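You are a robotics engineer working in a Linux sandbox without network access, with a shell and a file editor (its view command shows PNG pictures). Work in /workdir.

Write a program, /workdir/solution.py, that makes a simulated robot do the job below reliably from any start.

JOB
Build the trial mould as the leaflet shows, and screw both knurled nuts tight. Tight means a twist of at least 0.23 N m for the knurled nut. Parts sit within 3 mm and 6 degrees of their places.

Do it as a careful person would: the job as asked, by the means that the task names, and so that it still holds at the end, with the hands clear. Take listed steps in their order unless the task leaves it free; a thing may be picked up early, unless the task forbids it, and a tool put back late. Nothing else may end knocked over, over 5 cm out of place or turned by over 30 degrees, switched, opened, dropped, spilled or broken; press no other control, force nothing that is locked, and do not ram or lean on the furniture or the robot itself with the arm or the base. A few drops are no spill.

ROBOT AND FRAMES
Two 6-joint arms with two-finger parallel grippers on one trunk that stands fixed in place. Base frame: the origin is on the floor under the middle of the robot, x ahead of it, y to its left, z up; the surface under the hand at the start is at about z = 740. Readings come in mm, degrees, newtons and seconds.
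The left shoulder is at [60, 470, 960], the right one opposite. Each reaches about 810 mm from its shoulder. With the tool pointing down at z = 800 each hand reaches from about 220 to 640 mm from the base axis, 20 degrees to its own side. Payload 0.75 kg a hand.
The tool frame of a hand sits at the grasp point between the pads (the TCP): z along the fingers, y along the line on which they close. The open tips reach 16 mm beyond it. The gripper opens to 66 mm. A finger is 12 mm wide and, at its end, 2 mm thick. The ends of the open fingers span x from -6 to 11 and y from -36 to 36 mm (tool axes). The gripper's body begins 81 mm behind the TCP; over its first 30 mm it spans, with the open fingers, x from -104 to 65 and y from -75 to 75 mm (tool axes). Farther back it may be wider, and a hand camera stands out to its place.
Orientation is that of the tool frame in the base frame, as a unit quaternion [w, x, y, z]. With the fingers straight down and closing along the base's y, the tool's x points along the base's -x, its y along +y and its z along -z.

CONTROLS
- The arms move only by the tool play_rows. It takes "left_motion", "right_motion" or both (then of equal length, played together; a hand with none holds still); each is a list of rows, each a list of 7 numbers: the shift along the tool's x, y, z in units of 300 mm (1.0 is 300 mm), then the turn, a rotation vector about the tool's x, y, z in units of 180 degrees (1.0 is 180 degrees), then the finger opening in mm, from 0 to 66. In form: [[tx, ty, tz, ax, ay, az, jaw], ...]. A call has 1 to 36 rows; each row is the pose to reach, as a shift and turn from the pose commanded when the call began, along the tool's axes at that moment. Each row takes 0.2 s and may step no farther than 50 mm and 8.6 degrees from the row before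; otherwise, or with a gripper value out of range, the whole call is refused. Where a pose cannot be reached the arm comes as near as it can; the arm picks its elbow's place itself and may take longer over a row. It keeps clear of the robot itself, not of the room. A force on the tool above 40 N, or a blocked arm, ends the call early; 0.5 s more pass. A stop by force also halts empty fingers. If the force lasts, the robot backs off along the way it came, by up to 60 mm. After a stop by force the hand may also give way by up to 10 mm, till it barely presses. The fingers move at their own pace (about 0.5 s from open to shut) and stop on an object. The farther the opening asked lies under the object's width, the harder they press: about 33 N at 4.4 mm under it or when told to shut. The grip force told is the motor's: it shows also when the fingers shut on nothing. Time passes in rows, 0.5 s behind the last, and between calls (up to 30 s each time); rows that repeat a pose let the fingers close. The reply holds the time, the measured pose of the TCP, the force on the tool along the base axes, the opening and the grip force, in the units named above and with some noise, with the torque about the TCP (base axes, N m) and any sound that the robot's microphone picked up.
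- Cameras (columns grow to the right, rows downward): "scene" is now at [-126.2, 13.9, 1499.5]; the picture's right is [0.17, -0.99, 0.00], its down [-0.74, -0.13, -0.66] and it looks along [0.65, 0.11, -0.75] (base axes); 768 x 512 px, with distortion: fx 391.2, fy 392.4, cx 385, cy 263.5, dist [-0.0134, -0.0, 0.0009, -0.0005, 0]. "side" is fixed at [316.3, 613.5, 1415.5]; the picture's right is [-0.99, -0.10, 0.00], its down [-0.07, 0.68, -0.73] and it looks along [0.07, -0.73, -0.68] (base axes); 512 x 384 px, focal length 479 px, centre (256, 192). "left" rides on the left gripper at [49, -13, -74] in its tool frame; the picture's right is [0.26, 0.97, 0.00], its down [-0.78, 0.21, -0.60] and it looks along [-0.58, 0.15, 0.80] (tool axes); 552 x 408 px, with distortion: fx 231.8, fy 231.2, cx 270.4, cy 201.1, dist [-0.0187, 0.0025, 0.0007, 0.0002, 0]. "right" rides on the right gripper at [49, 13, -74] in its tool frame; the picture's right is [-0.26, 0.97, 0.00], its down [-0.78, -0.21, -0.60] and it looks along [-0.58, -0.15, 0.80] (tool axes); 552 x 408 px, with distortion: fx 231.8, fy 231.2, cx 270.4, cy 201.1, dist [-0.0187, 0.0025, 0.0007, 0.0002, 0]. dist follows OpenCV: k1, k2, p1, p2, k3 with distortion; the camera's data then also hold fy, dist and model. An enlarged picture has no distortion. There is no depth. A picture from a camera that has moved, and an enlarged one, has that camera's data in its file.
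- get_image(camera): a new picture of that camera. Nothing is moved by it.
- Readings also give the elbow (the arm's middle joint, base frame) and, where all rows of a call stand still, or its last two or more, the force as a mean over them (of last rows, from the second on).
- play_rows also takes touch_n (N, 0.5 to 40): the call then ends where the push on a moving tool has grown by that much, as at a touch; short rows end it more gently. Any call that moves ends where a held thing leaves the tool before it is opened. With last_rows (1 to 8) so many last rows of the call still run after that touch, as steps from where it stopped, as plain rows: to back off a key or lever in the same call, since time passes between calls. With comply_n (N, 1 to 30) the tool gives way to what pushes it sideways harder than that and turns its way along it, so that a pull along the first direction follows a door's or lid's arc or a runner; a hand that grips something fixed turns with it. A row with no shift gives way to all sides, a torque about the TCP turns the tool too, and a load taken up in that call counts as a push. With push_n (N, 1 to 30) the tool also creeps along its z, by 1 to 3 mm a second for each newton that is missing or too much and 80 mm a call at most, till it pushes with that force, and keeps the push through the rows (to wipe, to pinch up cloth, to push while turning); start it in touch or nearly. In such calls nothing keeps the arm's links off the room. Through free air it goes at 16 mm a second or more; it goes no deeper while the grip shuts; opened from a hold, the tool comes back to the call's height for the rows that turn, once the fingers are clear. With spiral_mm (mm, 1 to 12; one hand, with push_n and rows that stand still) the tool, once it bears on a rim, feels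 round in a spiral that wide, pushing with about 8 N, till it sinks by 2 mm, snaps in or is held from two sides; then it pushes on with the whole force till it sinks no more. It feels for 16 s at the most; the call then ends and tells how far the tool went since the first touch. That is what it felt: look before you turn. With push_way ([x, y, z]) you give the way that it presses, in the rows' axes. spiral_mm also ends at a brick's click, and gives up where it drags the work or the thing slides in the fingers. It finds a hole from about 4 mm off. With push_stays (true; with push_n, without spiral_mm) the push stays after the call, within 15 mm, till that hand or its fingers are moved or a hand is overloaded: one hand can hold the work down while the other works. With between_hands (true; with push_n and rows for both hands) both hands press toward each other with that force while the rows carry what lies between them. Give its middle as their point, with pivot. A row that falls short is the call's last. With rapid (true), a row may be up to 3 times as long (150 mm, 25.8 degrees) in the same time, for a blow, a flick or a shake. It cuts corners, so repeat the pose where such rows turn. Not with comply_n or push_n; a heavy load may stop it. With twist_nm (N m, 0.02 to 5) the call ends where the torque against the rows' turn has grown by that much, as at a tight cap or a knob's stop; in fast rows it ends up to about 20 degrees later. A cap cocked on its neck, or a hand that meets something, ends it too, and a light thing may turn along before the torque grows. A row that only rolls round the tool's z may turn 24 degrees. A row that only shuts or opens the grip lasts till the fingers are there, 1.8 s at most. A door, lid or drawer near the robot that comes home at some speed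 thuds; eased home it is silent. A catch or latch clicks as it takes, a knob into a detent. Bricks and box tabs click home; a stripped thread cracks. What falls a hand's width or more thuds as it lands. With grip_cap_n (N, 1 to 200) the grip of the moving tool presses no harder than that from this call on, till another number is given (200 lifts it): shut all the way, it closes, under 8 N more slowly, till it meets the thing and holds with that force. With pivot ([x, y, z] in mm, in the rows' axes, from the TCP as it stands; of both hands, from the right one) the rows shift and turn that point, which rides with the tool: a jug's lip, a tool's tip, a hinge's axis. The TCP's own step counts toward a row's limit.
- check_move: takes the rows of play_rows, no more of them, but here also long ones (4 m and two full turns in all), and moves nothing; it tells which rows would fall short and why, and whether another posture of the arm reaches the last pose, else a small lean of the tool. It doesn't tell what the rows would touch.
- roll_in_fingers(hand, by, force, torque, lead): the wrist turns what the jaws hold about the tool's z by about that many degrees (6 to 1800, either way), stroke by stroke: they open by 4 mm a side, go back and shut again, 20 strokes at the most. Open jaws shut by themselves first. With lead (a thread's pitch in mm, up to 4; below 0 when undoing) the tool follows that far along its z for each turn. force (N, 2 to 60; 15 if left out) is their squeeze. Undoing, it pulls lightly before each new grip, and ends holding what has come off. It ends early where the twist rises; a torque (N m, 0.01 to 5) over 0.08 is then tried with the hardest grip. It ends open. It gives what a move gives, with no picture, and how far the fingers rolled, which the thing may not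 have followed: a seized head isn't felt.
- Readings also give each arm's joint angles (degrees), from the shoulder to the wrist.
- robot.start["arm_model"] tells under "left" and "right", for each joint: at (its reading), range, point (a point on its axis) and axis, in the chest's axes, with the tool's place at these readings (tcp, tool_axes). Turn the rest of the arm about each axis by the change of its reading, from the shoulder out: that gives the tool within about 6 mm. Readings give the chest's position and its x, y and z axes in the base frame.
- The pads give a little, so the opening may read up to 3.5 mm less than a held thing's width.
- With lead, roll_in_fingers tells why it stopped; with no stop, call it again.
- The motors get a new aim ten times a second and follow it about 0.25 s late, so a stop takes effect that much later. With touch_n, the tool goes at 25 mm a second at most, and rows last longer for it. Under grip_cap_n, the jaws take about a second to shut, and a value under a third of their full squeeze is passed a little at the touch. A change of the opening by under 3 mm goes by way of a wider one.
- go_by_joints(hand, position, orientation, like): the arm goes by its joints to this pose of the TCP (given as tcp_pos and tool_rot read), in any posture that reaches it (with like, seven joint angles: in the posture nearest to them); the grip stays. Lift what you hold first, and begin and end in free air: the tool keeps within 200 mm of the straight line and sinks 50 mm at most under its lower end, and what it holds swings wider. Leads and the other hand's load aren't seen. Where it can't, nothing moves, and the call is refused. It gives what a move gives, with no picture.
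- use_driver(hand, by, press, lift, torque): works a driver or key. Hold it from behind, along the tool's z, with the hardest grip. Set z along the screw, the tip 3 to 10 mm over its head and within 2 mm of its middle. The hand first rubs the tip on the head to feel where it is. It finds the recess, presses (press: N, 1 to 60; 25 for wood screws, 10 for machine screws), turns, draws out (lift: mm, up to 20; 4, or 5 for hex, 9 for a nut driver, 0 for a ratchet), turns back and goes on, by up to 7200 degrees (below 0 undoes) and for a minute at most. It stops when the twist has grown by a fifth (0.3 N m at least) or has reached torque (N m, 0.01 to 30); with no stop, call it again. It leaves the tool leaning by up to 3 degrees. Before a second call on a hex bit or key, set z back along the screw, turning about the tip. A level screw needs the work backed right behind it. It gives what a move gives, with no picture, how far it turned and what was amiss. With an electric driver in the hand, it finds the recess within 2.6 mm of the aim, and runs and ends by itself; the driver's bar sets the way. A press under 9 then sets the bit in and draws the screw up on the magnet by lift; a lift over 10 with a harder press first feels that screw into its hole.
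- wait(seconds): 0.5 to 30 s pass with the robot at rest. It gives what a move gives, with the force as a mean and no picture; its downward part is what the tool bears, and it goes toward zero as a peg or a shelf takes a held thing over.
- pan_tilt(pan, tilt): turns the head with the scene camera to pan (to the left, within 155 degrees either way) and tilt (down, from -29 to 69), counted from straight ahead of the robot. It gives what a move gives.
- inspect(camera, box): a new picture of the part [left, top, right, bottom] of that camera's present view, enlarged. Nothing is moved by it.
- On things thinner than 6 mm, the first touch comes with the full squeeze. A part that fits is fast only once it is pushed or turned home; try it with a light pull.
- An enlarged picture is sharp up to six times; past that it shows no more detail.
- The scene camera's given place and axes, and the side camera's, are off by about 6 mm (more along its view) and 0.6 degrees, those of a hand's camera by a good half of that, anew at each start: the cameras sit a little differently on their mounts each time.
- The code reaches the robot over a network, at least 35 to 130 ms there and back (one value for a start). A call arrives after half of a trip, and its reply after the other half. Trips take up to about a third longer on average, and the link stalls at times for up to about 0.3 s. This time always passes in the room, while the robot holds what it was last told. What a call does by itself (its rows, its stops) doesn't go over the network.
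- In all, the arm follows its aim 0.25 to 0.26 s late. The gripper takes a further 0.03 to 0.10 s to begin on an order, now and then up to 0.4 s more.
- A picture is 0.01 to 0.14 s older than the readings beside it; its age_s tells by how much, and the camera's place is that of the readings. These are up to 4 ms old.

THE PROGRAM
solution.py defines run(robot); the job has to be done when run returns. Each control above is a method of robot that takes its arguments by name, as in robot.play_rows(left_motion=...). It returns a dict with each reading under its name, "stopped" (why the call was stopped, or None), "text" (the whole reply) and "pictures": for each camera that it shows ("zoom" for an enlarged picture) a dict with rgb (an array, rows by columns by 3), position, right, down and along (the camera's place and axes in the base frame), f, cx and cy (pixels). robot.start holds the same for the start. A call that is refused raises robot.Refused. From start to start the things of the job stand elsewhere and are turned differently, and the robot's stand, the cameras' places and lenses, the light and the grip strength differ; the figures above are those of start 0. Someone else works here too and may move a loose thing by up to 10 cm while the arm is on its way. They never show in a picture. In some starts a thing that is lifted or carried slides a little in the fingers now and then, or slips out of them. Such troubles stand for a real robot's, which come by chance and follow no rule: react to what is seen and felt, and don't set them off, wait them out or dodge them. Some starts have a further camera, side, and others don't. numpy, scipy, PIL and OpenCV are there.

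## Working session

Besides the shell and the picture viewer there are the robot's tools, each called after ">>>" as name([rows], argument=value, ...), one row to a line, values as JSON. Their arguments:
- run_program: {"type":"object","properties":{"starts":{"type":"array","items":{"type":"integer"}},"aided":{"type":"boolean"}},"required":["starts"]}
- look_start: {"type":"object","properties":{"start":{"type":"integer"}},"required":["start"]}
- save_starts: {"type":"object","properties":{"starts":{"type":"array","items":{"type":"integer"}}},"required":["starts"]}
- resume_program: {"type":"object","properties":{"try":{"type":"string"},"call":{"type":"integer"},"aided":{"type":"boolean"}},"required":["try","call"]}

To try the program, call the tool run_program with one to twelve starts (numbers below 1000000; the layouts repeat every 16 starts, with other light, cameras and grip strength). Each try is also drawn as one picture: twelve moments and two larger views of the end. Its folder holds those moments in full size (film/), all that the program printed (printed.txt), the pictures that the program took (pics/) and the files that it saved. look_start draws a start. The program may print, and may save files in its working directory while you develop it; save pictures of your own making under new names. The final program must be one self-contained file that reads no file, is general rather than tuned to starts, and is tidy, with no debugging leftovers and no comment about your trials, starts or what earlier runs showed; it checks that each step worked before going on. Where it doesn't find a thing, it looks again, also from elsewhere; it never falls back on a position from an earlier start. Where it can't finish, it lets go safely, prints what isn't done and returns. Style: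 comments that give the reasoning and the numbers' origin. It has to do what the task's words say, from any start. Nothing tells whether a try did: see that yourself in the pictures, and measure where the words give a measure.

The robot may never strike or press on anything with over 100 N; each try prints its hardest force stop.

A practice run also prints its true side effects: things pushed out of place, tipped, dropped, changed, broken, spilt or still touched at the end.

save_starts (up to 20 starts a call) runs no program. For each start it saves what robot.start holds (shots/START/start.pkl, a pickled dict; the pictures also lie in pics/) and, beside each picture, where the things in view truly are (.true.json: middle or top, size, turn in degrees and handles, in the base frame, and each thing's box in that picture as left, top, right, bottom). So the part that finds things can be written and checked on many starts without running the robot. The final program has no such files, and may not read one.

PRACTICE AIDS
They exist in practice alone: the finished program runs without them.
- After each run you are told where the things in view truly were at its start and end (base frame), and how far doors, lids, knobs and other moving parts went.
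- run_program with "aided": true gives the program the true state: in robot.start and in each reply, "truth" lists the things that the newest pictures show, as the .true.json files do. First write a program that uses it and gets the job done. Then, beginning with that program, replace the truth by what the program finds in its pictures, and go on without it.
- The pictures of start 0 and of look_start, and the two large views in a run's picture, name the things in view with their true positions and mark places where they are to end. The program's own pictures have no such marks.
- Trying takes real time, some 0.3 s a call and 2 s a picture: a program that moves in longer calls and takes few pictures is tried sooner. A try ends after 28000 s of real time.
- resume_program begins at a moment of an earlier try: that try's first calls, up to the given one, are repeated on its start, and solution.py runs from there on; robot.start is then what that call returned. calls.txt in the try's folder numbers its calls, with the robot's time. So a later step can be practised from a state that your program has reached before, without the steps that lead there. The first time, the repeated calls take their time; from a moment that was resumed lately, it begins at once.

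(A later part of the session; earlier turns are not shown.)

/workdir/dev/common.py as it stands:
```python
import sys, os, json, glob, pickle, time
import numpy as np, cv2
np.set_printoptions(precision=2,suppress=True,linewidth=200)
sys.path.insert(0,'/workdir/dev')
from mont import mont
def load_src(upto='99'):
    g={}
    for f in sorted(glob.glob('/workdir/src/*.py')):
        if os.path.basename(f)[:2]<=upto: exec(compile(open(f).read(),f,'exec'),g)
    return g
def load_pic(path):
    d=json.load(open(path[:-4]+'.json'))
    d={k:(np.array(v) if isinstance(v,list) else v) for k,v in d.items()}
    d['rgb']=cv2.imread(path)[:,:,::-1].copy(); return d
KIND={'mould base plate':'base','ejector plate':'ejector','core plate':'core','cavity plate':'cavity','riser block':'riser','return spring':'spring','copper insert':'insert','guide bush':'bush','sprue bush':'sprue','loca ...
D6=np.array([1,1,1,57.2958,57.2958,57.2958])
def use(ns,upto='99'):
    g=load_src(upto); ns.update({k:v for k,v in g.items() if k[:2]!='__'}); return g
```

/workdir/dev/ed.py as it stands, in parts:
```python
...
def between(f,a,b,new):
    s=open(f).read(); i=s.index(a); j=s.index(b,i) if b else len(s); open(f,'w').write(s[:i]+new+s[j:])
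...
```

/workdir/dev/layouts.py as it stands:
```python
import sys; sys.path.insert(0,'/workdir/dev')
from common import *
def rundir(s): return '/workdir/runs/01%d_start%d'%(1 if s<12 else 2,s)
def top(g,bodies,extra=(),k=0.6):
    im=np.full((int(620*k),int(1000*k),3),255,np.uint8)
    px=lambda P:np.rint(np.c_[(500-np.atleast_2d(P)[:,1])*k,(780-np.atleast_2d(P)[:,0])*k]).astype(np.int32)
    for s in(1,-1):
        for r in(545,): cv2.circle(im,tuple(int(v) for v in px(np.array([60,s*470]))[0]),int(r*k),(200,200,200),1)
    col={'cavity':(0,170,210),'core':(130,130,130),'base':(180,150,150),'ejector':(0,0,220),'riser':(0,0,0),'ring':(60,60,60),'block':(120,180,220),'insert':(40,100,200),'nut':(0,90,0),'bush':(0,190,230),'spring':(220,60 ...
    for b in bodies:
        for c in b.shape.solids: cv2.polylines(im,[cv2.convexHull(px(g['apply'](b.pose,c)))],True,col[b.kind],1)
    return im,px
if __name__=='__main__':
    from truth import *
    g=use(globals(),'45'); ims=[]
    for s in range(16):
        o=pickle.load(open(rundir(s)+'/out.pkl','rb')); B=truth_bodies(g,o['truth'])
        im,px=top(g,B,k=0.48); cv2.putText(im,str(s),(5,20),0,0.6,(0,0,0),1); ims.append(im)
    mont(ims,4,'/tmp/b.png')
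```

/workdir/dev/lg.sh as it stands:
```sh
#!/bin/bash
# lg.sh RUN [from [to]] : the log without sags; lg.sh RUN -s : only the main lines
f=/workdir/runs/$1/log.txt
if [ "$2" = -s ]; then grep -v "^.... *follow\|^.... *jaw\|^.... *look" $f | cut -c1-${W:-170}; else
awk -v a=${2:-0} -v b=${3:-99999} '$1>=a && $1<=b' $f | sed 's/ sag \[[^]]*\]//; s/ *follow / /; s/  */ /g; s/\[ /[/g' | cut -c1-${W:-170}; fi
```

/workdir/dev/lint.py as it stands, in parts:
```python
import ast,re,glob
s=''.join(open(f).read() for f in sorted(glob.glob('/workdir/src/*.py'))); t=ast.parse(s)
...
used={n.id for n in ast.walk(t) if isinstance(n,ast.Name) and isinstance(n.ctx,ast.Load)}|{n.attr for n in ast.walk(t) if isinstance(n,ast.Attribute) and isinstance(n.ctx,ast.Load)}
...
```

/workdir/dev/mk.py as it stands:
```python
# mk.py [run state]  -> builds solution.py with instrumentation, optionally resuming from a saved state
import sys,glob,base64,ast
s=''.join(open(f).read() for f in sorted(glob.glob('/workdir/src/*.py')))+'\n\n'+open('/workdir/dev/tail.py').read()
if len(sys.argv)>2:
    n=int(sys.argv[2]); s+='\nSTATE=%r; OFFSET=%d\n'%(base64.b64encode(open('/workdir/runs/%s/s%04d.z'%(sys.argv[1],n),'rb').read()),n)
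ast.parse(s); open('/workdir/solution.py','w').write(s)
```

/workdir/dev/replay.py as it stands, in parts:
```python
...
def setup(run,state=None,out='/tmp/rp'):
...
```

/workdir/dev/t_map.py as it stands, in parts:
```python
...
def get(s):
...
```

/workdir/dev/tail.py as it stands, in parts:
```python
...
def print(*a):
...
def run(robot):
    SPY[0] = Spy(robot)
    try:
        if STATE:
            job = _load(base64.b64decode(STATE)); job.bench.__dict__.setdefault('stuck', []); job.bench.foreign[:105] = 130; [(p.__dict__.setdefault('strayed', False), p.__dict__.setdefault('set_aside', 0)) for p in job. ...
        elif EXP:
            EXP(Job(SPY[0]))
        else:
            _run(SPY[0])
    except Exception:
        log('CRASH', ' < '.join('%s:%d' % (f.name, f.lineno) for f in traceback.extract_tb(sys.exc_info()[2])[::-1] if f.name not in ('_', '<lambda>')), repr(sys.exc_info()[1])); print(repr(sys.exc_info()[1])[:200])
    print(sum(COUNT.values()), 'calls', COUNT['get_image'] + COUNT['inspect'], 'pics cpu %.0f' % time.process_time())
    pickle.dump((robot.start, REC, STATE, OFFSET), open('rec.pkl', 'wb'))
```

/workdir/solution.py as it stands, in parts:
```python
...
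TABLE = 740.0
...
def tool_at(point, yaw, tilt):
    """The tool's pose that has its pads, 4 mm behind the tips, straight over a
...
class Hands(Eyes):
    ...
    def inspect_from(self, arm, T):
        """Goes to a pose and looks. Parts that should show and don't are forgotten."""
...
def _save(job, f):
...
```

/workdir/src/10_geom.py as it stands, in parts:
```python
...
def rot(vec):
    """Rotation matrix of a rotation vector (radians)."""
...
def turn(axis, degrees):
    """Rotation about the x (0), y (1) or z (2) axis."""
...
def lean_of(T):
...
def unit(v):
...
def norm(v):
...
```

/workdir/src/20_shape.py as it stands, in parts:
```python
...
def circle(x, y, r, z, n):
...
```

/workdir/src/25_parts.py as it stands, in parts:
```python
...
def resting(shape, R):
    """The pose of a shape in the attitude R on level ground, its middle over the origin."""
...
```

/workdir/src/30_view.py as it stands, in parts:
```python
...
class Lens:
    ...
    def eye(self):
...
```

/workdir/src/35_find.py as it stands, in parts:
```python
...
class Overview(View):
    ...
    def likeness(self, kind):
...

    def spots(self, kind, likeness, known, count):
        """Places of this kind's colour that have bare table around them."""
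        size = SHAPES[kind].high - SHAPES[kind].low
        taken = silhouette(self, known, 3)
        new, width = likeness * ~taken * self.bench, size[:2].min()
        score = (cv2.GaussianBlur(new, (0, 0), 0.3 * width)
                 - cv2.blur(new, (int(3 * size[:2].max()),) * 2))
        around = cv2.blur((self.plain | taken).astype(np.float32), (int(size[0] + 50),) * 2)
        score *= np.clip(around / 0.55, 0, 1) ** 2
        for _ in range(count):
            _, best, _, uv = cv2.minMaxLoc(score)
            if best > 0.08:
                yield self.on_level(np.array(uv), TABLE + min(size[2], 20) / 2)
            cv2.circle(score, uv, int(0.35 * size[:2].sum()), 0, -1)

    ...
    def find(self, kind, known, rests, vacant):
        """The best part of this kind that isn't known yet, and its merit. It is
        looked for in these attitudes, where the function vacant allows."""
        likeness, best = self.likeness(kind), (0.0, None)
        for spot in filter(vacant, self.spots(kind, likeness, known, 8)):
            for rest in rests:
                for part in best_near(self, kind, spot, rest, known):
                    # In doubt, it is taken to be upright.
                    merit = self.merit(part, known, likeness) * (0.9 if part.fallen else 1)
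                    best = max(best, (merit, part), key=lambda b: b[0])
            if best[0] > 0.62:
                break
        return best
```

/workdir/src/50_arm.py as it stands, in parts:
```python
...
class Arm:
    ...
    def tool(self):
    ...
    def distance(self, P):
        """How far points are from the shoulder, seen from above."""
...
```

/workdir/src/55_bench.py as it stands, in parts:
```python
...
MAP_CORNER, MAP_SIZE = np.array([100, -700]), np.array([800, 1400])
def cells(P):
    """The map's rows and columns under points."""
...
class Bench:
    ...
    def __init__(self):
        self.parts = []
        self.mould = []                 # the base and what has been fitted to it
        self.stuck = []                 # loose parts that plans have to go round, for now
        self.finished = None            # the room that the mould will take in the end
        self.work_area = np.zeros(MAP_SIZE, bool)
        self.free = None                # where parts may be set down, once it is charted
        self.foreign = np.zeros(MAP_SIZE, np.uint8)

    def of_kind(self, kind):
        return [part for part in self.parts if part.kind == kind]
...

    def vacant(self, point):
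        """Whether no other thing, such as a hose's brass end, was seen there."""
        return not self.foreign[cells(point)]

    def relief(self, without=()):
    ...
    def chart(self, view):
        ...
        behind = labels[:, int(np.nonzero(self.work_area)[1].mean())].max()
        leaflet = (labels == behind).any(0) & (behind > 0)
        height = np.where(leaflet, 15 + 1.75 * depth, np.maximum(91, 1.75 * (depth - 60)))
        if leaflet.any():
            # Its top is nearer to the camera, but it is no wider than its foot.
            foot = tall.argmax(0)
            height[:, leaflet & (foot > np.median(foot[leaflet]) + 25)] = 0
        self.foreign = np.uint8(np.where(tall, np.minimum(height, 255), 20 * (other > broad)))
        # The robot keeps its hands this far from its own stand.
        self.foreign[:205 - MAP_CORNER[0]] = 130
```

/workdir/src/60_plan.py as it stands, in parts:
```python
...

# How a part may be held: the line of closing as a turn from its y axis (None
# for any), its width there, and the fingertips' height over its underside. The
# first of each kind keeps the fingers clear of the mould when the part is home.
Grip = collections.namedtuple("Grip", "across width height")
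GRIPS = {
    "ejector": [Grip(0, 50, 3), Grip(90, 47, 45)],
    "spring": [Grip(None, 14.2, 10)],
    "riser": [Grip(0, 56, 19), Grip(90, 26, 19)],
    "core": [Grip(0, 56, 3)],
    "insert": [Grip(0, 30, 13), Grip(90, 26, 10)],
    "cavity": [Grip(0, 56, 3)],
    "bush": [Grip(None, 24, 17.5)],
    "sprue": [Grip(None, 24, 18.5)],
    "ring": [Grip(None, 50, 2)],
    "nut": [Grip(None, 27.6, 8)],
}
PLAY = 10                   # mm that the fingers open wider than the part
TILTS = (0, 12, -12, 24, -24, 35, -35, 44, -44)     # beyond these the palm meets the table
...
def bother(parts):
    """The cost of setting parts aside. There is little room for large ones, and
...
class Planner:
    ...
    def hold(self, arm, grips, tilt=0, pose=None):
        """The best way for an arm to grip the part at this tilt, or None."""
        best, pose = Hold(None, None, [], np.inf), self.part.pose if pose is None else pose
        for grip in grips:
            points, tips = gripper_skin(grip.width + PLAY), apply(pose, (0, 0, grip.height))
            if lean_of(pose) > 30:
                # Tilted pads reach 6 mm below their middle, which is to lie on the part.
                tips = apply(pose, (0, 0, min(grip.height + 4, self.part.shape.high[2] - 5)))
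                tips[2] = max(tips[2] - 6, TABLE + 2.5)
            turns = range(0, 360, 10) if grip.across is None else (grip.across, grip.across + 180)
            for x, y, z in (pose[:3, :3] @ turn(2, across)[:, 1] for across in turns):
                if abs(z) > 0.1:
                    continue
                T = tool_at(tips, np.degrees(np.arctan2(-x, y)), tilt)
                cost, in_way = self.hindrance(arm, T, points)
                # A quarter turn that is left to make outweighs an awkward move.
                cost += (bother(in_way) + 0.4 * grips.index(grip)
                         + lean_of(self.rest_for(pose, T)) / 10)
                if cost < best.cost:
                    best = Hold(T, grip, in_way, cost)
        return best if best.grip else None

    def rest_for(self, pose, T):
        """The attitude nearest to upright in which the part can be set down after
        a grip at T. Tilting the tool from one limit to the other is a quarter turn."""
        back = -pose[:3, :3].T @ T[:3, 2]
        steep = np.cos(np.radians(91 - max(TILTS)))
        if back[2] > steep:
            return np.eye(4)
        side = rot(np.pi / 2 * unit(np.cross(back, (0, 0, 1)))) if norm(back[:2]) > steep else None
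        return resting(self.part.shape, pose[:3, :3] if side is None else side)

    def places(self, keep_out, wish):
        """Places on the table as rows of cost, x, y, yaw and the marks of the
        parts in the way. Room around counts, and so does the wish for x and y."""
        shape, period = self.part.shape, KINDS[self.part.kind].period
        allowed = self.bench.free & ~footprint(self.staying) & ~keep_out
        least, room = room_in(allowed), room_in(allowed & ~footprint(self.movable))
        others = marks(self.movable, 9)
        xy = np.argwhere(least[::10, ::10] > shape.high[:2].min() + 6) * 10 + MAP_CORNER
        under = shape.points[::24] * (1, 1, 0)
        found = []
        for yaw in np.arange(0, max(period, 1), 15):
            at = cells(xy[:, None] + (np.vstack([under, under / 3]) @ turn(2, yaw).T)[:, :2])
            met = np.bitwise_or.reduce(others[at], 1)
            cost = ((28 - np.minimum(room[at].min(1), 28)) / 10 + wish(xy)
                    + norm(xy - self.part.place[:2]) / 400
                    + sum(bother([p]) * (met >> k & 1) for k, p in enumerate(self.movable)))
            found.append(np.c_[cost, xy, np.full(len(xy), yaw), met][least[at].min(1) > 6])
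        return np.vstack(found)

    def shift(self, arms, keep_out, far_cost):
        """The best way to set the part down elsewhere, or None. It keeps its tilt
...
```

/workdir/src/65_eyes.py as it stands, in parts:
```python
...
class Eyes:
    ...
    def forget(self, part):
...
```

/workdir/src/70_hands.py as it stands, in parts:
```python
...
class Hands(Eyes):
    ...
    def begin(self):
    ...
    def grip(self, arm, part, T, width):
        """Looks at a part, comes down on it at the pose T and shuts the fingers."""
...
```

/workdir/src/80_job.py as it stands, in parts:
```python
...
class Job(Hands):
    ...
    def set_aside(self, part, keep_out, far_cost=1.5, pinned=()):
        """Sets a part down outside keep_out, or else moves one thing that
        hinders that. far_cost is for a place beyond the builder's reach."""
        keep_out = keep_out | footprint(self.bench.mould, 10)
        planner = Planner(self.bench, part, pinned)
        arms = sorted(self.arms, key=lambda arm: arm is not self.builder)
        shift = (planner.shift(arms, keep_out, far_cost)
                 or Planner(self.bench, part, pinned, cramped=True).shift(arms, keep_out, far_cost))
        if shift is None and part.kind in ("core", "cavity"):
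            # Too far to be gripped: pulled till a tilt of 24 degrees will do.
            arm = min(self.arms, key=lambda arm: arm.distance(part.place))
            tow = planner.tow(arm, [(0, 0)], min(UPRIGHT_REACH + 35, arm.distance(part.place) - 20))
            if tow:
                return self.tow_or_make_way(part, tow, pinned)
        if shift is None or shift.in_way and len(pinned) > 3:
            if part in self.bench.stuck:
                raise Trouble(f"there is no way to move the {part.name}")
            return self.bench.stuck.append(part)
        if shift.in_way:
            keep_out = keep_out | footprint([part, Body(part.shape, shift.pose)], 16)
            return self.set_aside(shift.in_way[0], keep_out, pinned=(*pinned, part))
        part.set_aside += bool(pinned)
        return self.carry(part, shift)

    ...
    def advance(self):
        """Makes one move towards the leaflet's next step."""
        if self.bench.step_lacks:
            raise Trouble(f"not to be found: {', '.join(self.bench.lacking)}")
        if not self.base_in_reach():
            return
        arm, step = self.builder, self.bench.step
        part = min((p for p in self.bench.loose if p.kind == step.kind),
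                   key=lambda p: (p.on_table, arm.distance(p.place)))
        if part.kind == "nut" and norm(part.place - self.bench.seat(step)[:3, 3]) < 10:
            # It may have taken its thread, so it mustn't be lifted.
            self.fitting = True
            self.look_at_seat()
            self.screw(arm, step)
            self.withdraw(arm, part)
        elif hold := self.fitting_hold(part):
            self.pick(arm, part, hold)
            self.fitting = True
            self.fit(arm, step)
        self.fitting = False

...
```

View /workdir/runs/030_start1/pics/317_zoom.png

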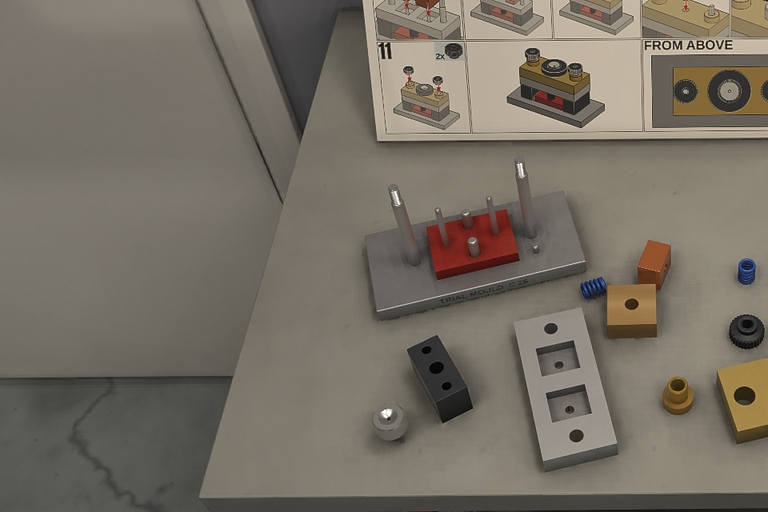

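```bash
cd /workdir; python - <<'E'
import sys; sys.path.insert(0,'dev'); from ed import *
sub(P,'''# How a part may be held: the line of closing as a turn from its y axis (None
# for any), its width there, and the fingertips' height over its underside. The
# first of each kind keeps the fingers clear of the mould when the part is home.
Grip = collections.namedtuple("Grip", "across width height")
GRIPS = {
    "ejector": [Grip(0, 50, 3), Grip(90, 47, 45)],
    "spring": [Grip(None, 14.2, 10)],
    "riser": [Grip(0, 56, 19), Grip(90, 26, 19)],
    "core": [Grip(0, 56, 3)],
    "insert": [Grip(0, 30, 13), Grip(90, 26, 10)],
    "cavity": [Grip(0, 56, 3)],
    "bush": [Grip(None, 24, 17.5)],
    "sprue": [Grip(None, 24, 18.5)],
    "ring": [Grip(None, 50, 2)],
    "nut": [Grip(None, 27.6, 8)],
}
''','''# How a part may be held: the lines along which the fingers may close, its width
# there, and the fingertips' height over its underside. The first of each kind keeps
# the fingers clear of the mould when the part is home. ENDS is for one that lies.
Grip = collections.namedtuple("Grip", "lines width height")
LONG, ACROSS, ENDS = ([axis, -axis] for axis in np.eye(3))
ROUND = circle(0, 0, 1, 0, 36).tolist()
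GRIPS = {
    "ejector": [Grip(ACROSS, 50, 3), Grip(LONG, 47, 45)],
    "spring": [Grip(ROUND, 14.2, 10), Grip(ENDS, 19, 5.5)],
    "riser": [Grip(ACROSS, 56, 19), Grip(LONG, 26, 19)],
    "core": [Grip(ACROSS, 56, 3)],
    "insert": [Grip(ACROSS, 30, 13), Grip(LONG, 26, 10)],
    "cavity": [Grip(ACROSS, 56, 3)],
    "bush": [Grip(ROUND, 24, 17.5), Grip(ENDS, 26, 9)],
    "sprue": [Grip(ROUND, 24, 18.5), Grip(ENDS, 30, 11)],
    "ring": [Grip(ROUND, 50, 2)],
    "nut": [Grip(ROUND, 27.6, 8), Grip(ENDS, 16.6, 4.3)],
}
''')
sub(P,"ROUND = circle(0, 0, 1, 0, 36).tolist()","ROUND = circle(0, 0, 1, 0, 36)")
sub(P,"LONG, ACROSS, ENDS = ([axis, -axis] for axis in np.eye(3))","LONG, ACROSS, ENDS = (np.array([axis, -axis]) for axis in np.eye(3))")
sub(P,"        for grip in grips:\n            points, tips","        for rank, grip in enumerate(grips):\n            points, tips")
sub(P,"""            turns = range(0, 360, 10) if grip.across is None else (grip.across, grip.across + 180)
            for x, y, z in (pose[:3, :3] @ turn(2, across)[:, 1] for across in turns):
""","""            for x, y, z in grip.lines @ pose[:3, :3].T:
""")
sub(P,"""                cost += (bother(in_way) + 0.4 * grips.index(grip)
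                         + lean_of(self.rest_for(pose, T)) / 10)
""","""                cost += bother(in_way) + 0.4 * rank + lean_of(self.rest_for(pose, T)) / 10
""")
E
grep -n "\.across\|best.grip\|\.grip else" src/*.py; python dev/mk.py 030_start1 268;  cat > /tmp/t4.py <<'E'
import sys; sys.path.insert(0,'/workdir/dev'); import replay
g,job=replay.job('030_start1',271); job.bench.stuck.clear()
def carry(self,part,shift): print(part.kind,shift.arm.hand,shift.pose[:3,3],g['lean_of'](shift.pose),shift.hold.tool[:3,3],180-g['lean_of'](shift.hold.tool),shift.hold.grip.width,shift.cost); part.pose=shift.pose
g['Hands'].carry=carry
for i in range(3): job.advance()
E
python /tmp/t4.py 2>&1 | tail -5
```

```text
src/60_plan.py:103:        return best if best.grip else None
    r = getattr(self.robot, name)(**k)
  File "/workdir/dev/replay.py", line 15, in call
    if not rec or rec[0][0]!=name: raise RuntimeError('replay ends: wanted %s, have %s'%(name,rec[0][0] if rec else None))
                                   ^^^^^^^^^^^^^^^^^^^^^^^^^^^^^^^^^^^^^^^^^^^^^^^^^^^^^^^^^^^^^^^^^^^^^^^^^^^^^^^^^^^^^^^
RuntimeError: replay ends: wanted play_rows, have inspect
```

```bash
cd /workdir; python /tmp/t4.py 2>&1 | head -5; ls runs/030_start1/*.z
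```

```text
spring left [360.  270.4 747.1] 89.99999999990999 [429.4  71.3 759. ] 0.0 19 16.8997204984389
spring left [360. 280. 740.] 0.0 [360.  294.5 756.8] 44.0 14.2 4.280677049343998
Traceback (most recent call last):
  File "/tmp/t4.py", line 5, in <module>
    for i in range(3): job.advance()
runs/030_start1/s0138.z
runs/030_start1/s0140.z
runs/030_start1/s0157.z
runs/030_start1/s0170.z
runs/030_start1/s0186.z
runs/030_start1/s0201.z
runs/030_start1/s0230.z
runs/030_start1/s0268.z
runs/030_start1/s0271.z
runs/030_start1/s0273.z
runs/030_start1/s0275.z
runs/030_start1/s0277.z
```

>>> resume_program(try="030_start1", call=268, aided=true)

```text
start 1: the program ran to its end; ended at 861 s after 230 calls; force stops 0; side effects: none; picture: runs/031_start1/film.png
truly, at the start (base frame, mm): mould base plate middle [510.0, 38.0, 796.0], turned -72.0 degrees; ejector plate middle [323.0, 302.0, 770.0], turned 130.0 degrees; core plate middle [427.0, 258.0, 749.0], turned -98.0 degrees; cavity plate middle [533.0, 228.0, 750.0], turned -77.0 degrees; riser block middle [335.0, 182.0, 756.0], turned -68.0 degrees; return spring middle [292.0, -154.0, 750.0], turned -139.0 degrees; copper insert middle [395.0, -85.0, 750.0], turned -109.0 degrees; guide bush middle [599.0, -209.0, 753.0], turned 84.0 degrees; riser block middle [332.0, -217.0, 756.0], turned 30.0 degrees; return spring middle [388.0, 94.0, 750.0], turned 145.0 degrees; copper insert middle [484.0, -192.0, 750.0], turned -46.0 degrees; guide bush middle [281.0, 73.0, 753.0], turned 140.0 degrees; sprue bush middle [345.0, 63.0, 755.0], turned -110.0 degrees; locating ring middle [294.0, -57.0, 745.0], turned 23.0 degrees; knurled nut middle [463.0, -91.0, 748.0], turned -7.0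 degrees; knurled nut middle [336.0, 9.0, 748.0], turned 16.0 degrees
truly, at the end (base frame, mm): mould base plate middle [460.0, 178.0, 796.0], turned -73.0 degrees; ejector plate middle [460.0, 178.0, 786.0], turned 106.0 degrees; core plate middle [460.0, 178.0, 797.0], turned -73.0 degrees; cavity plate middle [323.0, -94.0, 750.0], turned -76.0 degrees; riser block middle [445.0, 225.0, 772.0], turned -73.0 degrees; return spring middle [476.0, 182.0, 778.0], turned -99.0 degrees; copper insert middle [442.0, 24.0, 753.0], turned -126.0 degrees; guide bush middle [541.0, -193.0, 753.0], turned 61.0 degrees; riser block middle [474.0, 130.0, 772.0], turned 106.0 degrees; return spring middle [444.0, 173.0, 778.0], turned 65.0 degrees; copper insert middle [482.0, -196.0, 750.0], turned -48.0 degrees; guide bush middle [317.0, 5.0, 753.0], turned -86.0 degrees; sprue bush middle [289.0, 221.0, 755.0], turned -110.0 degrees; locating ring middle [462.0, -114.0, 745.0], turned 23.0 degrees; knurled nut middle [405.0, -151.0, 754.0], turned 21.0 degrees; knurled nut middle [379.0, -51.0, 748.0], turned 49.0 degrees
Looking again: there is no way to move the copper insert.
Looking again: there is no way to move the copper insert.
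Looking again: there is no way to move the copper insert.
Looking again: there is no way to move the copper insert.
Looking again: there is no way to move the copper insert.
Not fitted: copper insert, copper insert, cavity plate, guide bush, guide bush, sprue bush, locating ring, knu
230 calls 43 pics cpu 47
```

```bash
cd /workdir; python - <<'E'
import sys; sys.path.insert(0,'dev'); from ed import *
sub(P,'Grip(LONG, 26, 19)]','Grip(LONG, 26, 19), Grip(ENDS, 32, 12)]')
sub(P,'Grip(LONG, 26, 10)]','Grip(LONG, 26, 10), Grip(ENDS, 19.5, 6)]')
between(P,"        side = rot(np.pi / 2","    def places",'''        if back[2] < -steep and norm(back[:2]) < steep or abs(T[:3, 1] @ pose[:3, 2]) > 0.9:
            return resting(self.part.shape, pose[:3, :3])
        return resting(self.part.shape, rot(np.pi / 2 * unit(np.cross(back, (0, 0, 1)))))

''')
sub(P,"        if back[2] < -steep and norm(back[:2]) < steep or abs(","        if norm(back[:2]) < steep or abs(")
E
sed -n '/def rest_for/,/def places/p' src/60_plan.py; ls runs/031_start1/*.z | tail -7; W=100 dev/lg.sh 031_start1 -s | grep "PRINT\|FIT\|CARRY"
```

```text
    def rest_for(self, pose, T):
        """The attitude nearest to upright in which the part can be set down after
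        a grip at T. Tilting the tool from one limit to the other is a quarter turn."""
        back = -pose[:3, :3].T @ T[:3, 2]
        steep = np.cos(np.radians(91 - max(TILTS)))
        if back[2] > steep:
            return np.eye(4)
        if norm(back[:2]) < steep or abs(T[:3, 1] @ pose[:3, 2]) > 0.9:
            return resting(self.part.shape, pose[:3, :3])
        return resting(self.part.shape, rot(np.pi / 2 * unit(np.cross(back, (0, 0, 1)))))

    def places(self, keep_out, wish):
runs/031_start1/s0430.z
runs/031_start1/s0463.z
runs/031_start1/s0489.z
runs/031_start1/s0492.z
runs/031_start1/s0494.z
runs/031_start1/s0496.z
runs/031_start1/s0498.z
 268 CARRY spring to [360.  260.4] lean 90>89
 282 CARRY spring to [370. 280.] lean 89>0
 305 FIT left spring
 325 CARRY spring to [350.  30.] lean 0>0
 352 FIT left spring
 381 FIT left riser
 402 CARRY riser to [300. 176.] lean 90>89
 416 CARRY riser to [300. 180.] lean 89>0
 439 FIT left riser
 470 FIT left core
 489 PRINT Looking again: there is no way to move the copper insert.
 492 PRINT Looking again: there is no way to move the copper insert.
 494 PRINT Looking again: there is no way to move the copper insert.
 496 PRINT Looking again: there is no way to move the copper insert.
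 498 PRINT Looking again: there is no way to move the copper insert.
 498 PRINT Not fitted: copper insert, copper insert, cavity plate, guide bush, guide bush, sprue bus
 498 PRINT 230 calls 43 pics cpu 47
```

```bash
cd /workdir; python - <<'E'
import sys; sys.path.insert(0,'dev'); from ed import *
sub(P,'''        if norm(back[:2]) < steep or abs(T[:3, 1] @ pose[:3, 2]) > 0.9:
''','''        # Held by its ends, or too steeply while upside down, it stays as it lies.
        if norm(back[:2]) < steep or abs(T[:3, 1] @ pose[:3, 2]) > 0.9:
''')
sub(J,"key=lambda p: (p.on_table, arm.distance(p.place)))","key=lambda p: (p.on_table, p in self.bench.stuck, arm.distance(p.place)))")
E
python dev/lint.py; python dev/mk.py 031_start1 489
```

```text
unused ['_', '__len__', 'run']
[] 2301
```

>>> resume_program(try="031_start1", call=489, aided=true)

```text
start 1: the program ran to its end; ended at 1295 s after 240 calls; force stops 0; side effects: none; picture: runs/032_start1/film.png
truly, at the start (base frame, mm): mould base plate middle [510.0, 38.0, 796.0], turned -72.0 degrees; ejector plate middle [323.0, 302.0, 770.0], turned 130.0 degrees; core plate middle [427.0, 258.0, 749.0], turned -98.0 degrees; cavity plate middle [533.0, 228.0, 750.0], turned -77.0 degrees; riser block middle [335.0, 182.0, 756.0], turned -68.0 degrees; return spring middle [292.0, -154.0, 750.0], turned -139.0 degrees; copper insert middle [395.0, -85.0, 750.0], turned -109.0 degrees; guide bush middle [599.0, -209.0, 753.0], turned 84.0 degrees; riser block middle [332.0, -217.0, 756.0], turned 30.0 degrees; return spring middle [388.0, 94.0, 750.0], turned 145.0 degrees; copper insert middle [484.0, -192.0, 750.0], turned -46.0 degrees; guide bush middle [281.0, 73.0, 753.0],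 turned 140.0 degrees; sprue bush middle [345.0, 63.0, 755.0], turned -110.0 degrees; locating ring middle [294.0, -57.0, 745.0], turned 23.0 degrees; knurled nut middle [463.0, -91.0, 748.0], turned -7.0 degrees; knurled nut middle [336.0, 9.0, 748.0], turned 16.0 degrees
truly, at the end (base frame, mm): mould base plate middle [460.0, 178.0, 796.0], turned -73.0 degrees; ejector plate middle [460.0, 178.0, 786.0], turned 106.0 degrees; core plate middle [460.0, 178.0, 797.0], turned -74.0 degrees; cavity plate middle [460.0, 178.0, 816.0], turned -74.0 degrees; riser block middle [445.0, 225.0, 772.0], turned -73.0 degrees; return spring middle [476.0, 182.0, 778.0], turned -99.0 degrees; copper insert middle [466.0, 158.0, 806.0], turned -74.0 degrees; guide bush middle [541.0, -193.0, 753.0], turned 61.0 degrees; riser block middle [474.0, 130.0, 772.0], turned 107.0 degrees; return spring middle [444.0, 173.0, 778.0], turned 65.0 degrees; copper insert middle [454.0, 198.0, 806.0], turned 106.0 degrees; guide bush middle [446.0, 226.0, 823.0], turned 90.0 degrees; sprue bush middle [289.0, 221.0, 755.0], turned -110.0 degrees; locating ring middle [462.0, -114.0, 745.0], turned 23.0 degrees; knurled nut middle [405.0, -151.0, 754.0], turned 21.0 degrees; knurled nut middle [379.0, -51.0, 748.0], turned 49.0 degrees
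Looking again: the copper insert lies another way than it seemed to.
Looking again: the guide bush lies another way than it seemed to.
Looking again: there is no way to move the guide bush.
Looking again: there is no way to move the guide bush.
Looking again: there is no way to move the guide bush.
Looking again: there is no way to move the guide bush.
Not fitted: guide bush, sprue bush, locating ring, knurled nut, knurled nut.
240 calls 47 pics cpu 187
```

```bash
cd /workdir; W=140 dev/lg.sh 032_start1 -s | grep "PRINT\|FIT\|CARRY\|True\|find\|surveyed"; ls runs/032_start1/*.z | tail -8;  ls runs/032_start1/pics | tail -4
```

```text
 489 CARRY insert to [300.  50.] lean 0>0
 513 FIT left insert
 530 CARRY insert to [380.6 109.7] lean 90>90
 545 CARRY insert to [370. 140.] lean 90>0
 548   attitude insert True 90>90
 548 PRINT Looking again: the copper insert lies another way than it seemed to.
 551   surveyed [] []
 551 CARRY insert to [380.  109.8] lean 90>89
 565 CARRY insert to [370. 140.] lean 89>0
 592 FIT left insert
 606 CARRY cavity to [320. 110.] lean 0>0
 630 FIT left cavity
 647 CARRY bush to [321.4 -16.6] lean 180>89
 662 CARRY bush to [313.4 -21.4] lean 89>89
 679 CARRY bush to [300. -10.] lean 89>0
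 701 FIT left bush
 717 CARRY bush to [340.  10.] lean 76>0
 720   attitude bush True 76>76
 720 PRINT Looking again: the guide bush lies another way than it seemed to.
 723   surveyed [] []
 723 PRINT Looking again: there is no way to move the guide bush.
 725   surveyed [] []
 725 PRINT Looking again: there is no way to move the guide bush.
 727   surveyed [] []
 727 PRINT Looking again: there is no way to move the guide bush.
 729   surveyed [] []
 729 PRINT Looking again: there is no way to move the guide bush.
 729 PRINT Not fitted: guide bush, sprue bush, locating ring, knurled nut, knurled nut.
 729 PRINT 240 calls 47 pics cpu 187
runs/032_start1/s0679.z
runs/032_start1/s0693.z
runs/032_start1/s0717.z
runs/032_start1/s0720.z
runs/032_start1/s0723.z
runs/032_start1/s0725.z
runs/032_start1/s0727.z
runs/032_start1/s0729.z
790_zoom.json
790_zoom.png
791_zoom.json
791_zoom.png
```

```bash
cd /workdir; python - <<'E'
import sys; sys.path.insert(0,'dev'); from ed import *
sub(F,'''    def spots(self, kind, likeness, known, count):
        """Places of this kind's colour that have bare table around them."""
''','''    def spots(self, kind, likeness, known):
        """Places of this kind's colour that have bare table around them, the best first."""
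''')
sub(F,"        for _ in range(count):\n","        for _ in range(30):\n")
sub(F,"""        for spot in filter(vacant, self.spots(kind, likeness, known, 8)):
""","""        spots = (spot for spot in self.spots(kind, likeness, known) if vacant(kind, spot))
        for spot in itertools.islice(spots, 8):
""")
sub(B,'''    def vacant(self, point):
        """Whether no other thing, such as a hose's brass end, was seen there."""
        return not self.foreign[cells(point)]
''','''    def vacant(self, kind, point):
        """Whether no other thing was seen there that could pass for such a part."""
        return not self.foreign[cells(point)] and all(
            norm(spot - point) > 12 for spot in self.decoys.get(kind, []))
''')
sub(B,"""        self.foreign = np.zeros(MAP_SIZE, np.uint8)
""","""        self.foreign = np.zeros(MAP_SIZE, np.uint8)
        self.decoys = {}                # by kind, other things of its colour
""")
sub(B,"""        # The robot keeps its hands""","""        # The hoses' brass ends, for one, look much like a guide bush that lies.
        self.decoys = {kind: list(view.spots(kind, view.likeness(kind), self.parts))
                       for kind in FALLS if kind not in self.lacking}
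        # The robot keeps its hands""")
sub(J,"""            if part in self.bench.stuck:
                raise""","""            if part in self.bench.stuck:
                if part.strayed:
                    self.forget(part)
                raise""")
sub(T,"job.bench.__dict__.setdefault('stuck', []);","job.bench.__dict__.setdefault('stuck', []); job.bench.__dict__.setdefault('decoys', {});")
E
cat dev/t_map.py | head -30; cat > /tmp/t5.py <<'E'
import sys; sys.path.insert(0,'/workdir/dev'); import replay,time
for run in ('024_start1','026_start5','023_start2'):
    g,r=replay.setup(run); job=g['Job'](g['Spy'](r)); t=time.time(); job.begin(); print(time.time()-t,job.bench.lacking)
    for k,v in job.bench.decoys.items(): print(k,len(v),[(int(s[0]),int(s[1])) for s in v if job.bench.foreign[g['cells'](s)]==0], sum(job.bench.work_area[g['cells'](s)] for s in v))
E
python /tmp/t5.py
```

```text
import sys; sys.path.insert(0,'/workdir/dev')
from common import *
from layouts import rundir
g=use(globals(),'55')
def get(s):
    f=f'/tmp/found{s}.pkl'
    o=pickle.load(open(rundir(s)+'/out.pkl','rb')); p=joined(*o['tiles']); v=Overview(p,told_pose(p))
    if not os.path.exists(f):
        known=[]
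        for k,K in KINDS.items():
            for i in range(K.count): known.append(v.find(k,known)[1])
        fr=Free([v],v.eye,np.array([6,6,8,.5,.5,.5]))
        for it in range(2): fine_fit([(v,b) for b in known],[fr]+[b.sliding(15) for b in known],known,1.0)
        pickle.dump((v.pose,[(b.kind,b.pose) for b in known]),open(f,'wb'))
    v.pose,L=pickle.load(open(f,'rb')); b=Bench(); b.parts=[Part(*l) for l in L]; b.mould=b.of_kind('base'); b.chart(v)
    return b,v
def show(b,keep=None):
    H=b.relief().grown[0]; im=np.full(H.shape+(3,),255,np.uint8); im[b.free]=(200,255,200)
    if keep is not None: im[keep]=(255,220,170)
    im[H>0]=np.c_[H[H>0],np.full((H>0).sum(),60),255-H[H>0]]
    for s in(1,-1): cv2.circle(im,(700+s*470,-40),545,(150,150,150),2)
    return im[::-1,::-1][100:720,220:1180].copy()
if __name__=='__main__':
    ims=[]
    for s in map(int,sys.argv[1:]):
        b,v=get(s); im=show(b); cv2.putText(im,str(s),(5,40),0,1.4,(0,0,0),3); ims.append(im)
    mont(ims,4,'/tmp/a.png',0.48)
12.025750160217285 []
spring 30 [] 0
riser 30 [(545, -548), (545, -507), (544, -464), (746, 331), (324, 192), (545, -372), (547, -304), (546, -574), (545, -439), (547, -340), (450, -517), (703, 319), (448, -412), (663, 306), (447, -477), (448, -371), (307, -516)] 1
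insert 0 [] 0
bush 23 [(499, -590)] 3
sprue 30 [(440, -497), (441, -398), (446, 336), (452, -390), (456, -497), (246, 267), (261, 338), (424, -497), (326, -500), (426, -401)] 3
nut 30 [(547, -551), (547, -466), (547, -507), (547, -530), (548, -569), (547, -485), (748, 333), (325, 192), (546, -448), (454, -518), (547, -367), (547, -344), (547, -319), (453, -414), (719, 325), (342, 199), (547, -429), (470, -513)] 2
9.162055015563965 []
spring 30 [(412, -562), (553, -618)] 0
riser 26 [(632, -598), (813, 172), (630, -431), (629, -509), (767, 165), (628, -623), (630, -482), (723, 155), (401, -33), (534, -550), (811, 201), (549, -615), (534, -509), (510, -258)] 2
insert 0 [] 0
bush 21 [(580, -628), (588, -617)] 0
sprue 30 [(333, 114)] 1
nut 30 [(632, -607), (633, -589), (629, -625), (815, 172), (632, -569), (631, -488), (632, -507), (550, -617), (632, -470), (784, 168), (538, -552), (538, -509), (753, 163), (403, -33), (724, 155), (813, 192)] 1
6.417016983032227 []
spring 30 [(457, -578)] 0
riser 30 [(582, -563), (585, -378), (776, 239), (581, -588), (732, 231), (583, -537), (586, -470), (584, -438), (584, -404), (447, 79), (690, 219), (487, -505), (488, -568), (486, -463), (580, -614), (436, -570), (364, -59)] 2
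insert 0 [] 0
bush 19 [] 0
sprue 30 [(588, -597), (297, 72), (300, 85), (296, 121), (296, 60)] 4
nut 30 [(584, -585), (584, -565), (586, -603), (776, 239), (746, 234), (585, -548), (586, -380), (717, 227), (448, 79), (586, -433), (587, -461), (492, -506), (492, -569), (586, -522), (492, -464), (689, 219)] 1
```

```bash
cd /workdir; python - <<'E'
import sys; sys.path.insert(0,'dev'); from ed import *
sub(B,"""        self.decoys = {kind: list(view.spots(kind, view.likeness(kind), self.parts))
                       for kind in FALLS if kind not in self.lacking}
""","""        self.decoys = {kind: [spot for spot in view.spots(kind, view.likeness(kind), self.parts)
                              if not self.work_area[cells(spot)]]
                       for kind in FALLS if kind not in self.lacking}
""")
E
python dev/lint.py; python dev/mk.py 032_start1 723
```

```text
unused ['_', '__len__', 'run']
[] 2310
```

>>> resume_program(try="032_start1", call=723, aided=true)

```text
start 1: the program ran to its end; ended at 2254 s after 449 calls; force stops 0; side effects: none; picture: runs/033_start1/film.png
truly, at the start (base frame, mm): mould base plate middle [510.0, 38.0, 796.0], turned -72.0 degrees; ejector plate middle [323.0, 302.0, 770.0], turned 130.0 degrees; core plate middle [427.0, 258.0, 749.0], turned -98.0 degrees; cavity plate middle [533.0, 228.0, 750.0], turned -77.0 degrees; riser block middle [335.0, 182.0, 756.0], turned -68.0 degrees; return spring middle [292.0, -154.0, 750.0], turned -139.0 degrees; copper insert middle [395.0, -85.0, 750.0], turned -109.0 degrees; guide bush middle [599.0, -209.0, 753.0], turned 84.0 degrees; riser block middle [332.0, -217.0, 756.0], turned 30.0 degrees; return spring middle [388.0, 94.0, 750.0],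 turned 145.0 degrees; copper insert middle [484.0, -192.0, 750.0], turned -46.0 degrees; guide bush middle [281.0, 73.0, 753.0], turned 140.0 degrees; sprue bush middle [345.0, 63.0, 755.0], turned -110.0 degrees; locating ring middle [294.0, -57.0, 745.0], turned 23.0 degrees; knurled nut middle [463.0, -91.0, 748.0], turned -7.0 degrees; knurled nut middle [336.0, 9.0, 748.0], turned 16.0 degrees
truly, at the end (base frame, mm): mould base plate middle [459.0, 178.0, 796.0], turned -74.0 degrees; ejector plate middle [458.0, 178.0, 786.0], turned 106.0 degrees; core plate middle [459.0, 178.0, 797.0], turned -74.0 degrees; cavity plate middle [458.0, 178.0, 816.0], turned -74.0 degrees; riser block middle [445.0, 225.0, 772.0], turned -73.0 degrees; copper insert middle [464.0, 158.0, 806.0], turned -74.0 degrees; guide bush middle [472.0, 130.0, 823.0], turned 110.0 degrees; riser block middle [472.0, 130.0, 772.0], turned 106.0 degrees; return spring middle [443.0, 173.0, 778.0], turned 64.0 degrees; copper insert middle [452.0, 198.0, 806.0], turned 106.0 degrees; guide bush middle [444.0, 226.0, 823.0], turned 95.0 degrees; sprue bush middle [458.0, 177.0, 825.0], turned -153.0 degrees; locating ring middle [457.0, 177.0, 831.0], turned 5.0 degrees; knurled nut middle [473.0, 130.0, 844.0], turned 86.0 degrees; knurled nut middle [445.0, 226.0, 844.0], turned -53.0 degrees; blue hose middle [362.0, -395.0, 744.0]
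Looking again: there is no way to move the guide bush.
Looking again: the knurled nut lies another way than it seemed to.
Looking again: the knurled nut lies another way than it seemed to.
The mould is built, its nuts tight.
449 calls 49 pics cpu 173
```

```bash
cd /workdir; W=200 dev/lg.sh 033_start1 -s | grep "PRINT\|FIT\|CARRY\|True\|find\|surveyed\|TIGHTEN\|PICK"; python - <<'E'
import pickle
for run in ('032_start1','033_start1'):
    st,rec,_,off=pickle.load(open('/workdir/runs/%s/rec.pkl'%run,'rb')); last={}
    for i,(n,k,r) in enumerate(rec):
        if isinstance(r,dict):
            for t in r.get('truth',[]):
                if 'hose' in t['name']:
                    key=(t['name'],tuple(round(c) for c in t['centre']))
                    if key not in last: last[key]=i+off+1
    print(last)
E
```

```text
 723 PRINT Looking again: there is no way to move the guide bush.
 725   find bush 0.73 [ 502.2 -587.5  747.7] 76
 725   find bush 0.68 [ 548.3 -197.5  765.7] 180
 725   surveyed [] ['bush lean 180/180 off 9']
 725 CARRY bush to [304.5 -42.4] lean 180>89
 725 PICK right bush tilt 44 at [ 541.9 -195.2  760.3]
 742 CARRY bush to [317.7 -23. ] lean 89>89
 742 PICK left bush tilt 0 at [299.  -26.6 762.4]
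 759 CARRY bush to [290. -20.] lean 89>0
 759 PICK left bush tilt 44 at [323.1   3.5 763.7]
 772 PICK left bush tilt 0 at [292.7 -22.3 774. ]
 779 FIT left bush
 802 PICK left sprue tilt 0 at [294.8 214.  775. ]
 809 FIT left sprue
 825 CARRY ring to [330.   0.] lean 0>0
 825 PICK right ring tilt 0 at [ 470.8 -117.3  758.5]
 841 PICK left ring tilt 0 at [333.   -3.6 758.5]
 850 FIT left ring
 867 CARRY nut to [330.   0.] lean 0>0
 867 PICK right nut tilt 0 at [381.6 -51.4 764.5]
 870   attitude nut True 0>180
 870 PRINT Looking again: the knurled nut lies another way than it seemed to.
 873   surveyed [] []
 873 CARRY nut to [314.1 -12.8] lean 180>89
 873 PICK left nut tilt 44 at [379.5 -53.  760.3]
 887 CARRY nut to [305.9  -2.8] lean 89>89
 887 PICK right nut tilt 0 at [309.8 -17.8 764.3]
 904 CARRY nut to [300.   0.] lean 89>0
 904 PICK right nut tilt 44 at [313.2 -18.3 765.6]
 917 PICK left nut tilt 0 at [303.3  -1.9 764.5]
 926 FIT left nut
1020   TIGHTEN 0.35 idle 0.10 roll 39 11 33 36 35 37 45 39 46 47
1023 CARRY nut to [330.   0.] lean 90>0
1023 PICK right nut tilt 44 at [ 409.8 -149.   762.2]
1028   attitude nut True 90>90
1028 PRINT Looking again: the knurled nut lies another way than it seemed to.
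1031   surveyed [] []
1031 CARRY nut to [310. -10.] lean 90>0
1031 PICK right nut tilt 44 at [ 414.9 -165.7  765.7]
1046 PICK left nut tilt 0 at [314.  -12.9 764.5]
1055 FIT left nut
1166   TIGHTEN 0.34 idle 0.10 roll 43 11 31 35 36 41 36 39 39 43 39 34 37 29 29 27 24 22 18 15 19 32 33 43 46 53
1172 PRINT The mould is built, its nuts tight.
1172 PRINT 449 calls 49 pics cpu 173
{}
{('blue hose', (362, -395, 744)): 724}
```

```bash
cd /workdir; ls runs/033_start1/pics | grep png | head -5; ls runs/033_start1/pics | grep "zoom.png" | tail -2; ls runs/024_start1/pics | grep "zoom.png" | head -3; python - <<'E'
import cv2,glob,numpy as np
a=sorted(glob.glob('/workdir/runs/024_start1/pics/*zoom.png'))[1]; b=sorted(glob.glob('/workdir/runs/033_start1/pics/*zoom.png'),key=lambda f:int(f.split('/')[-1].split('_')[0]))[-1]
cv2.imwrite('/tmp/z.png',np.hstack([cv2.imread(a)[100:,100:],cv2.imread(b)[100:,100:]]))
E
```

```text
1094_left.png
1099_right.png
1101_zoom.png
1102_zoom.png
1104_right.png
939_zoom.png
940_zoom.png
008_zoom.png
009_zoom.png
```

View /tmp/z.png

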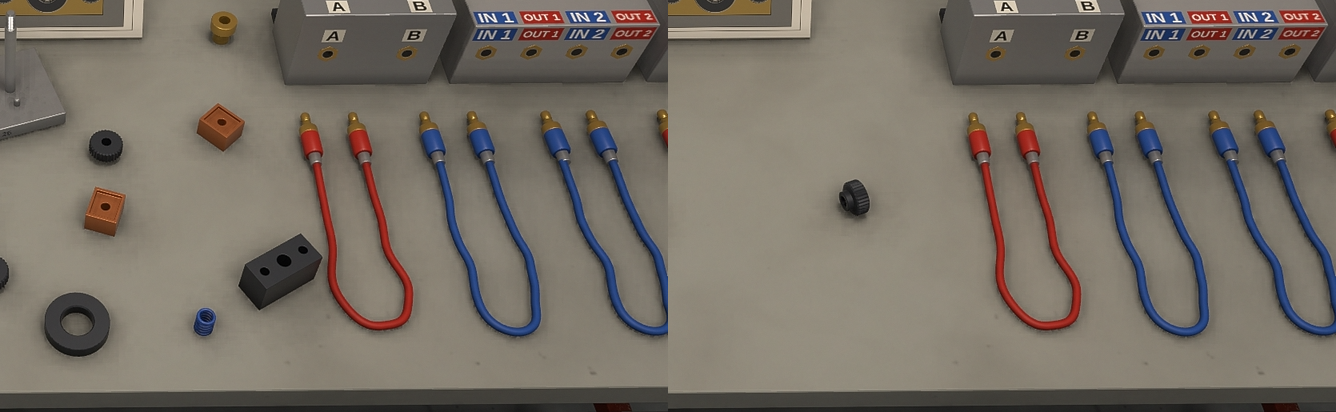

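```bash
cd /workdir; python dev/mk.py; cat >> solution.py <<'E'
def EXP(job):
    job.begin(); out = []
    for arm in job.arms:
        for x, y, yaw in ((400, 170, 0), (280, 170, 0), (300, 90, -50), (400, 90, -40), (330, 260, 40), (480, 200, 0)):
            arm.jaw = 66.0
            job.inspect_from(arm, tool_at(np.array([x, arm.side * y, TABLE + 150]), yaw * arm.side, 0))
            out.append((arm.hand, x, y, yaw, arm.picture, arm.view.pose, arm.tool))
    _save(job, 'end.z'); pickle.dump(out, open('views.pkl', 'wb'))
E
```

```text
(no output)
```

>>> run_program(starts=[13,14], aided=true)

```text
start 13: the program ran to its end; ended at 62 s after 37 calls; force stops 0; side effects: none; picture: runs/034_start13/film.png
truly, at the start (base frame, mm): mould base plate middle [558.0, -85.0, 796.0], turned -83.0 degrees; ejector plate middle [444.0, -2.0, 770.0], turned 101.0 degrees; core plate middle [460.0, 123.0, 749.0], turned -88.0 degrees; cavity plate middle [578.0, 102.0, 750.0], turned -79.0 degrees; riser block middle [351.0, 35.0, 756.0], turned -168.0 degrees; return spring middle [550.0, -231.0, 750.0], turned 4.0 degrees; copper insert middle [337.0, -136.0, 750.0], turned 83.0 degrees; guide bush middle [334.0, -365.0, 753.0], turned -146.0 degrees; riser block middle [355.0, -47.0, 756.0], turned 44.0 degrees; return spring middle [380.0, -166.0, 750.0], turned 86.0 degrees; copper insert middle [550.0, -298.0, 750.0], turned 16.0 degrees; guide bush middle [591.0, -213.0, 753.0], turned -82.0 degrees; sprue bush middle [326.0, -205.0, 755.0], turned 27.0 degrees; locating ring middle [450.0, -304.0, 745.0], turned 145.0 degrees; knurled nut middle [496.0, -235.0, 748.0], turned -78.0 degrees; knurled nut middle [459.0, -163.0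, 748.0], turned -58.0 degrees
truly, at the end (base frame, mm): mould base plate middle [558.0, -85.0, 796.0], turned -83.0 degrees; ejector plate middle [444.0, -2.0, 770.0], turned 101.0 degrees; core plate middle [460.0, 123.0, 749.0], turned -88.0 degrees; cavity plate middle [578.0, 102.0, 750.0], turned -79.0 degrees; riser block middle [351.0, 35.0, 756.0], turned -168.0 degrees; return spring middle [550.0, -231.0, 750.0], turned 4.0 degrees; copper insert middle [337.0, -136.0, 750.0], turned 83.0 degrees; guide bush middle [334.0, -365.0, 753.0], turned -146.0 degrees; riser block middle [355.0, -47.0, 756.0], turned 44.0 degrees; return spring middle [380.0, -166.0, 750.0], turned 86.0 degrees; copper insert middle [550.0, -298.0, 750.0], turned 16.0 degrees; guide bush middle [591.0, -213.0, 753.0], turned -82.0 degrees; sprue bush middle [326.0, -205.0, 755.0], turned 27.0 degrees; locating ring middle [450.0, -304.0, 745.0], turned 145.0 degrees; knurled nut middle [496.0, -235.0, 748.0], turned -78.0 degrees; knurled nut middle [459.0, -163.0, 748.0], turned -58.0 degrees
37 calls 17 pics cpu 13

start 14: the program ran to its end; ended at 64 s after 37 calls; force stops 0; side effects: none; picture: runs/034_start14/film.png
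truly, at the start (base frame, mm): mould base plate middle [533.0, -90.0, 796.0], turned -86.0 degrees; ejector plate middle [375.0, 142.0, 770.0], turned -152.0 degrees; core plate middle [493.0, 90.0, 749.0], turned -91.0 degrees; cavity plate middle [586.0, 106.0, 750.0], turned -76.0 degrees; riser block middle [390.0, 66.0, 756.0], turned 74.0 degrees; return spring middle [306.0, -302.0, 750.0], turned 24.0 degrees; copper insert middle [333.0, -6.0, 750.0], turned -83.0 degrees; guide bush middle [598.0, -265.0, 753.0], turned -141.0 degrees; riser block middle [353.0, -92.0, 756.0], turned -161.0 degrees; return spring middle [465.0, -327.0, 750.0], turned 169.0 degrees; copper insert middle [377.0, -281.0, 750.0], turned 180.0 degrees; guide bush middle [364.0, -211.0, 753.0], turned 18.0 degrees; sprue bush middle [430.0, -251.0, 755.0], turned 114.0 degrees; locating ring middle [434.0, -37.0, 745.0], turned -149.0 degrees; knurled nut middle [380.0, -157.0, 748.0], turned 156.0 degrees; knurled nut middle [614.0, -135.0, 748.0], turned -23.0 degrees
truly, at the end (base frame, mm): mould base plate middle [533.0, -90.0, 796.0], turned -86.0 degrees; ejector plate middle [375.0, 142.0, 770.0], turned -152.0 degrees; core plate middle [493.0, 90.0, 749.0], turned -91.0 degrees; cavity plate middle [586.0, 106.0, 750.0], turned -76.0 degrees; riser block middle [390.0, 66.0, 756.0], turned 74.0 degrees; return spring middle [306.0, -302.0, 750.0], turned 24.0 degrees; copper insert middle [333.0, -6.0, 750.0], turned -83.0 degrees; guide bush middle [598.0, -265.0, 753.0], turned -141.0 degrees; riser block middle [353.0, -92.0, 756.0], turned -161.0 degrees; return spring middle [465.0, -327.0, 750.0], turned 169.0 degrees; copper insert middle [377.0, -281.0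, 750.0], turned 180.0 degrees; guide bush middle [364.0, -211.0, 753.0], turned 18.0 degrees; sprue bush middle [430.0, -251.0, 755.0], turned 114.0 degrees; locating ring middle [434.0, -37.0, 745.0], turned -149.0 degrees; knurled nut middle [380.0, -157.0, 748.0], turned 156.0 degrees; knurled nut middle [614.0, -135.0, 748.0], turned -23.0 degrees
37 calls 17 pics cpu 13
```

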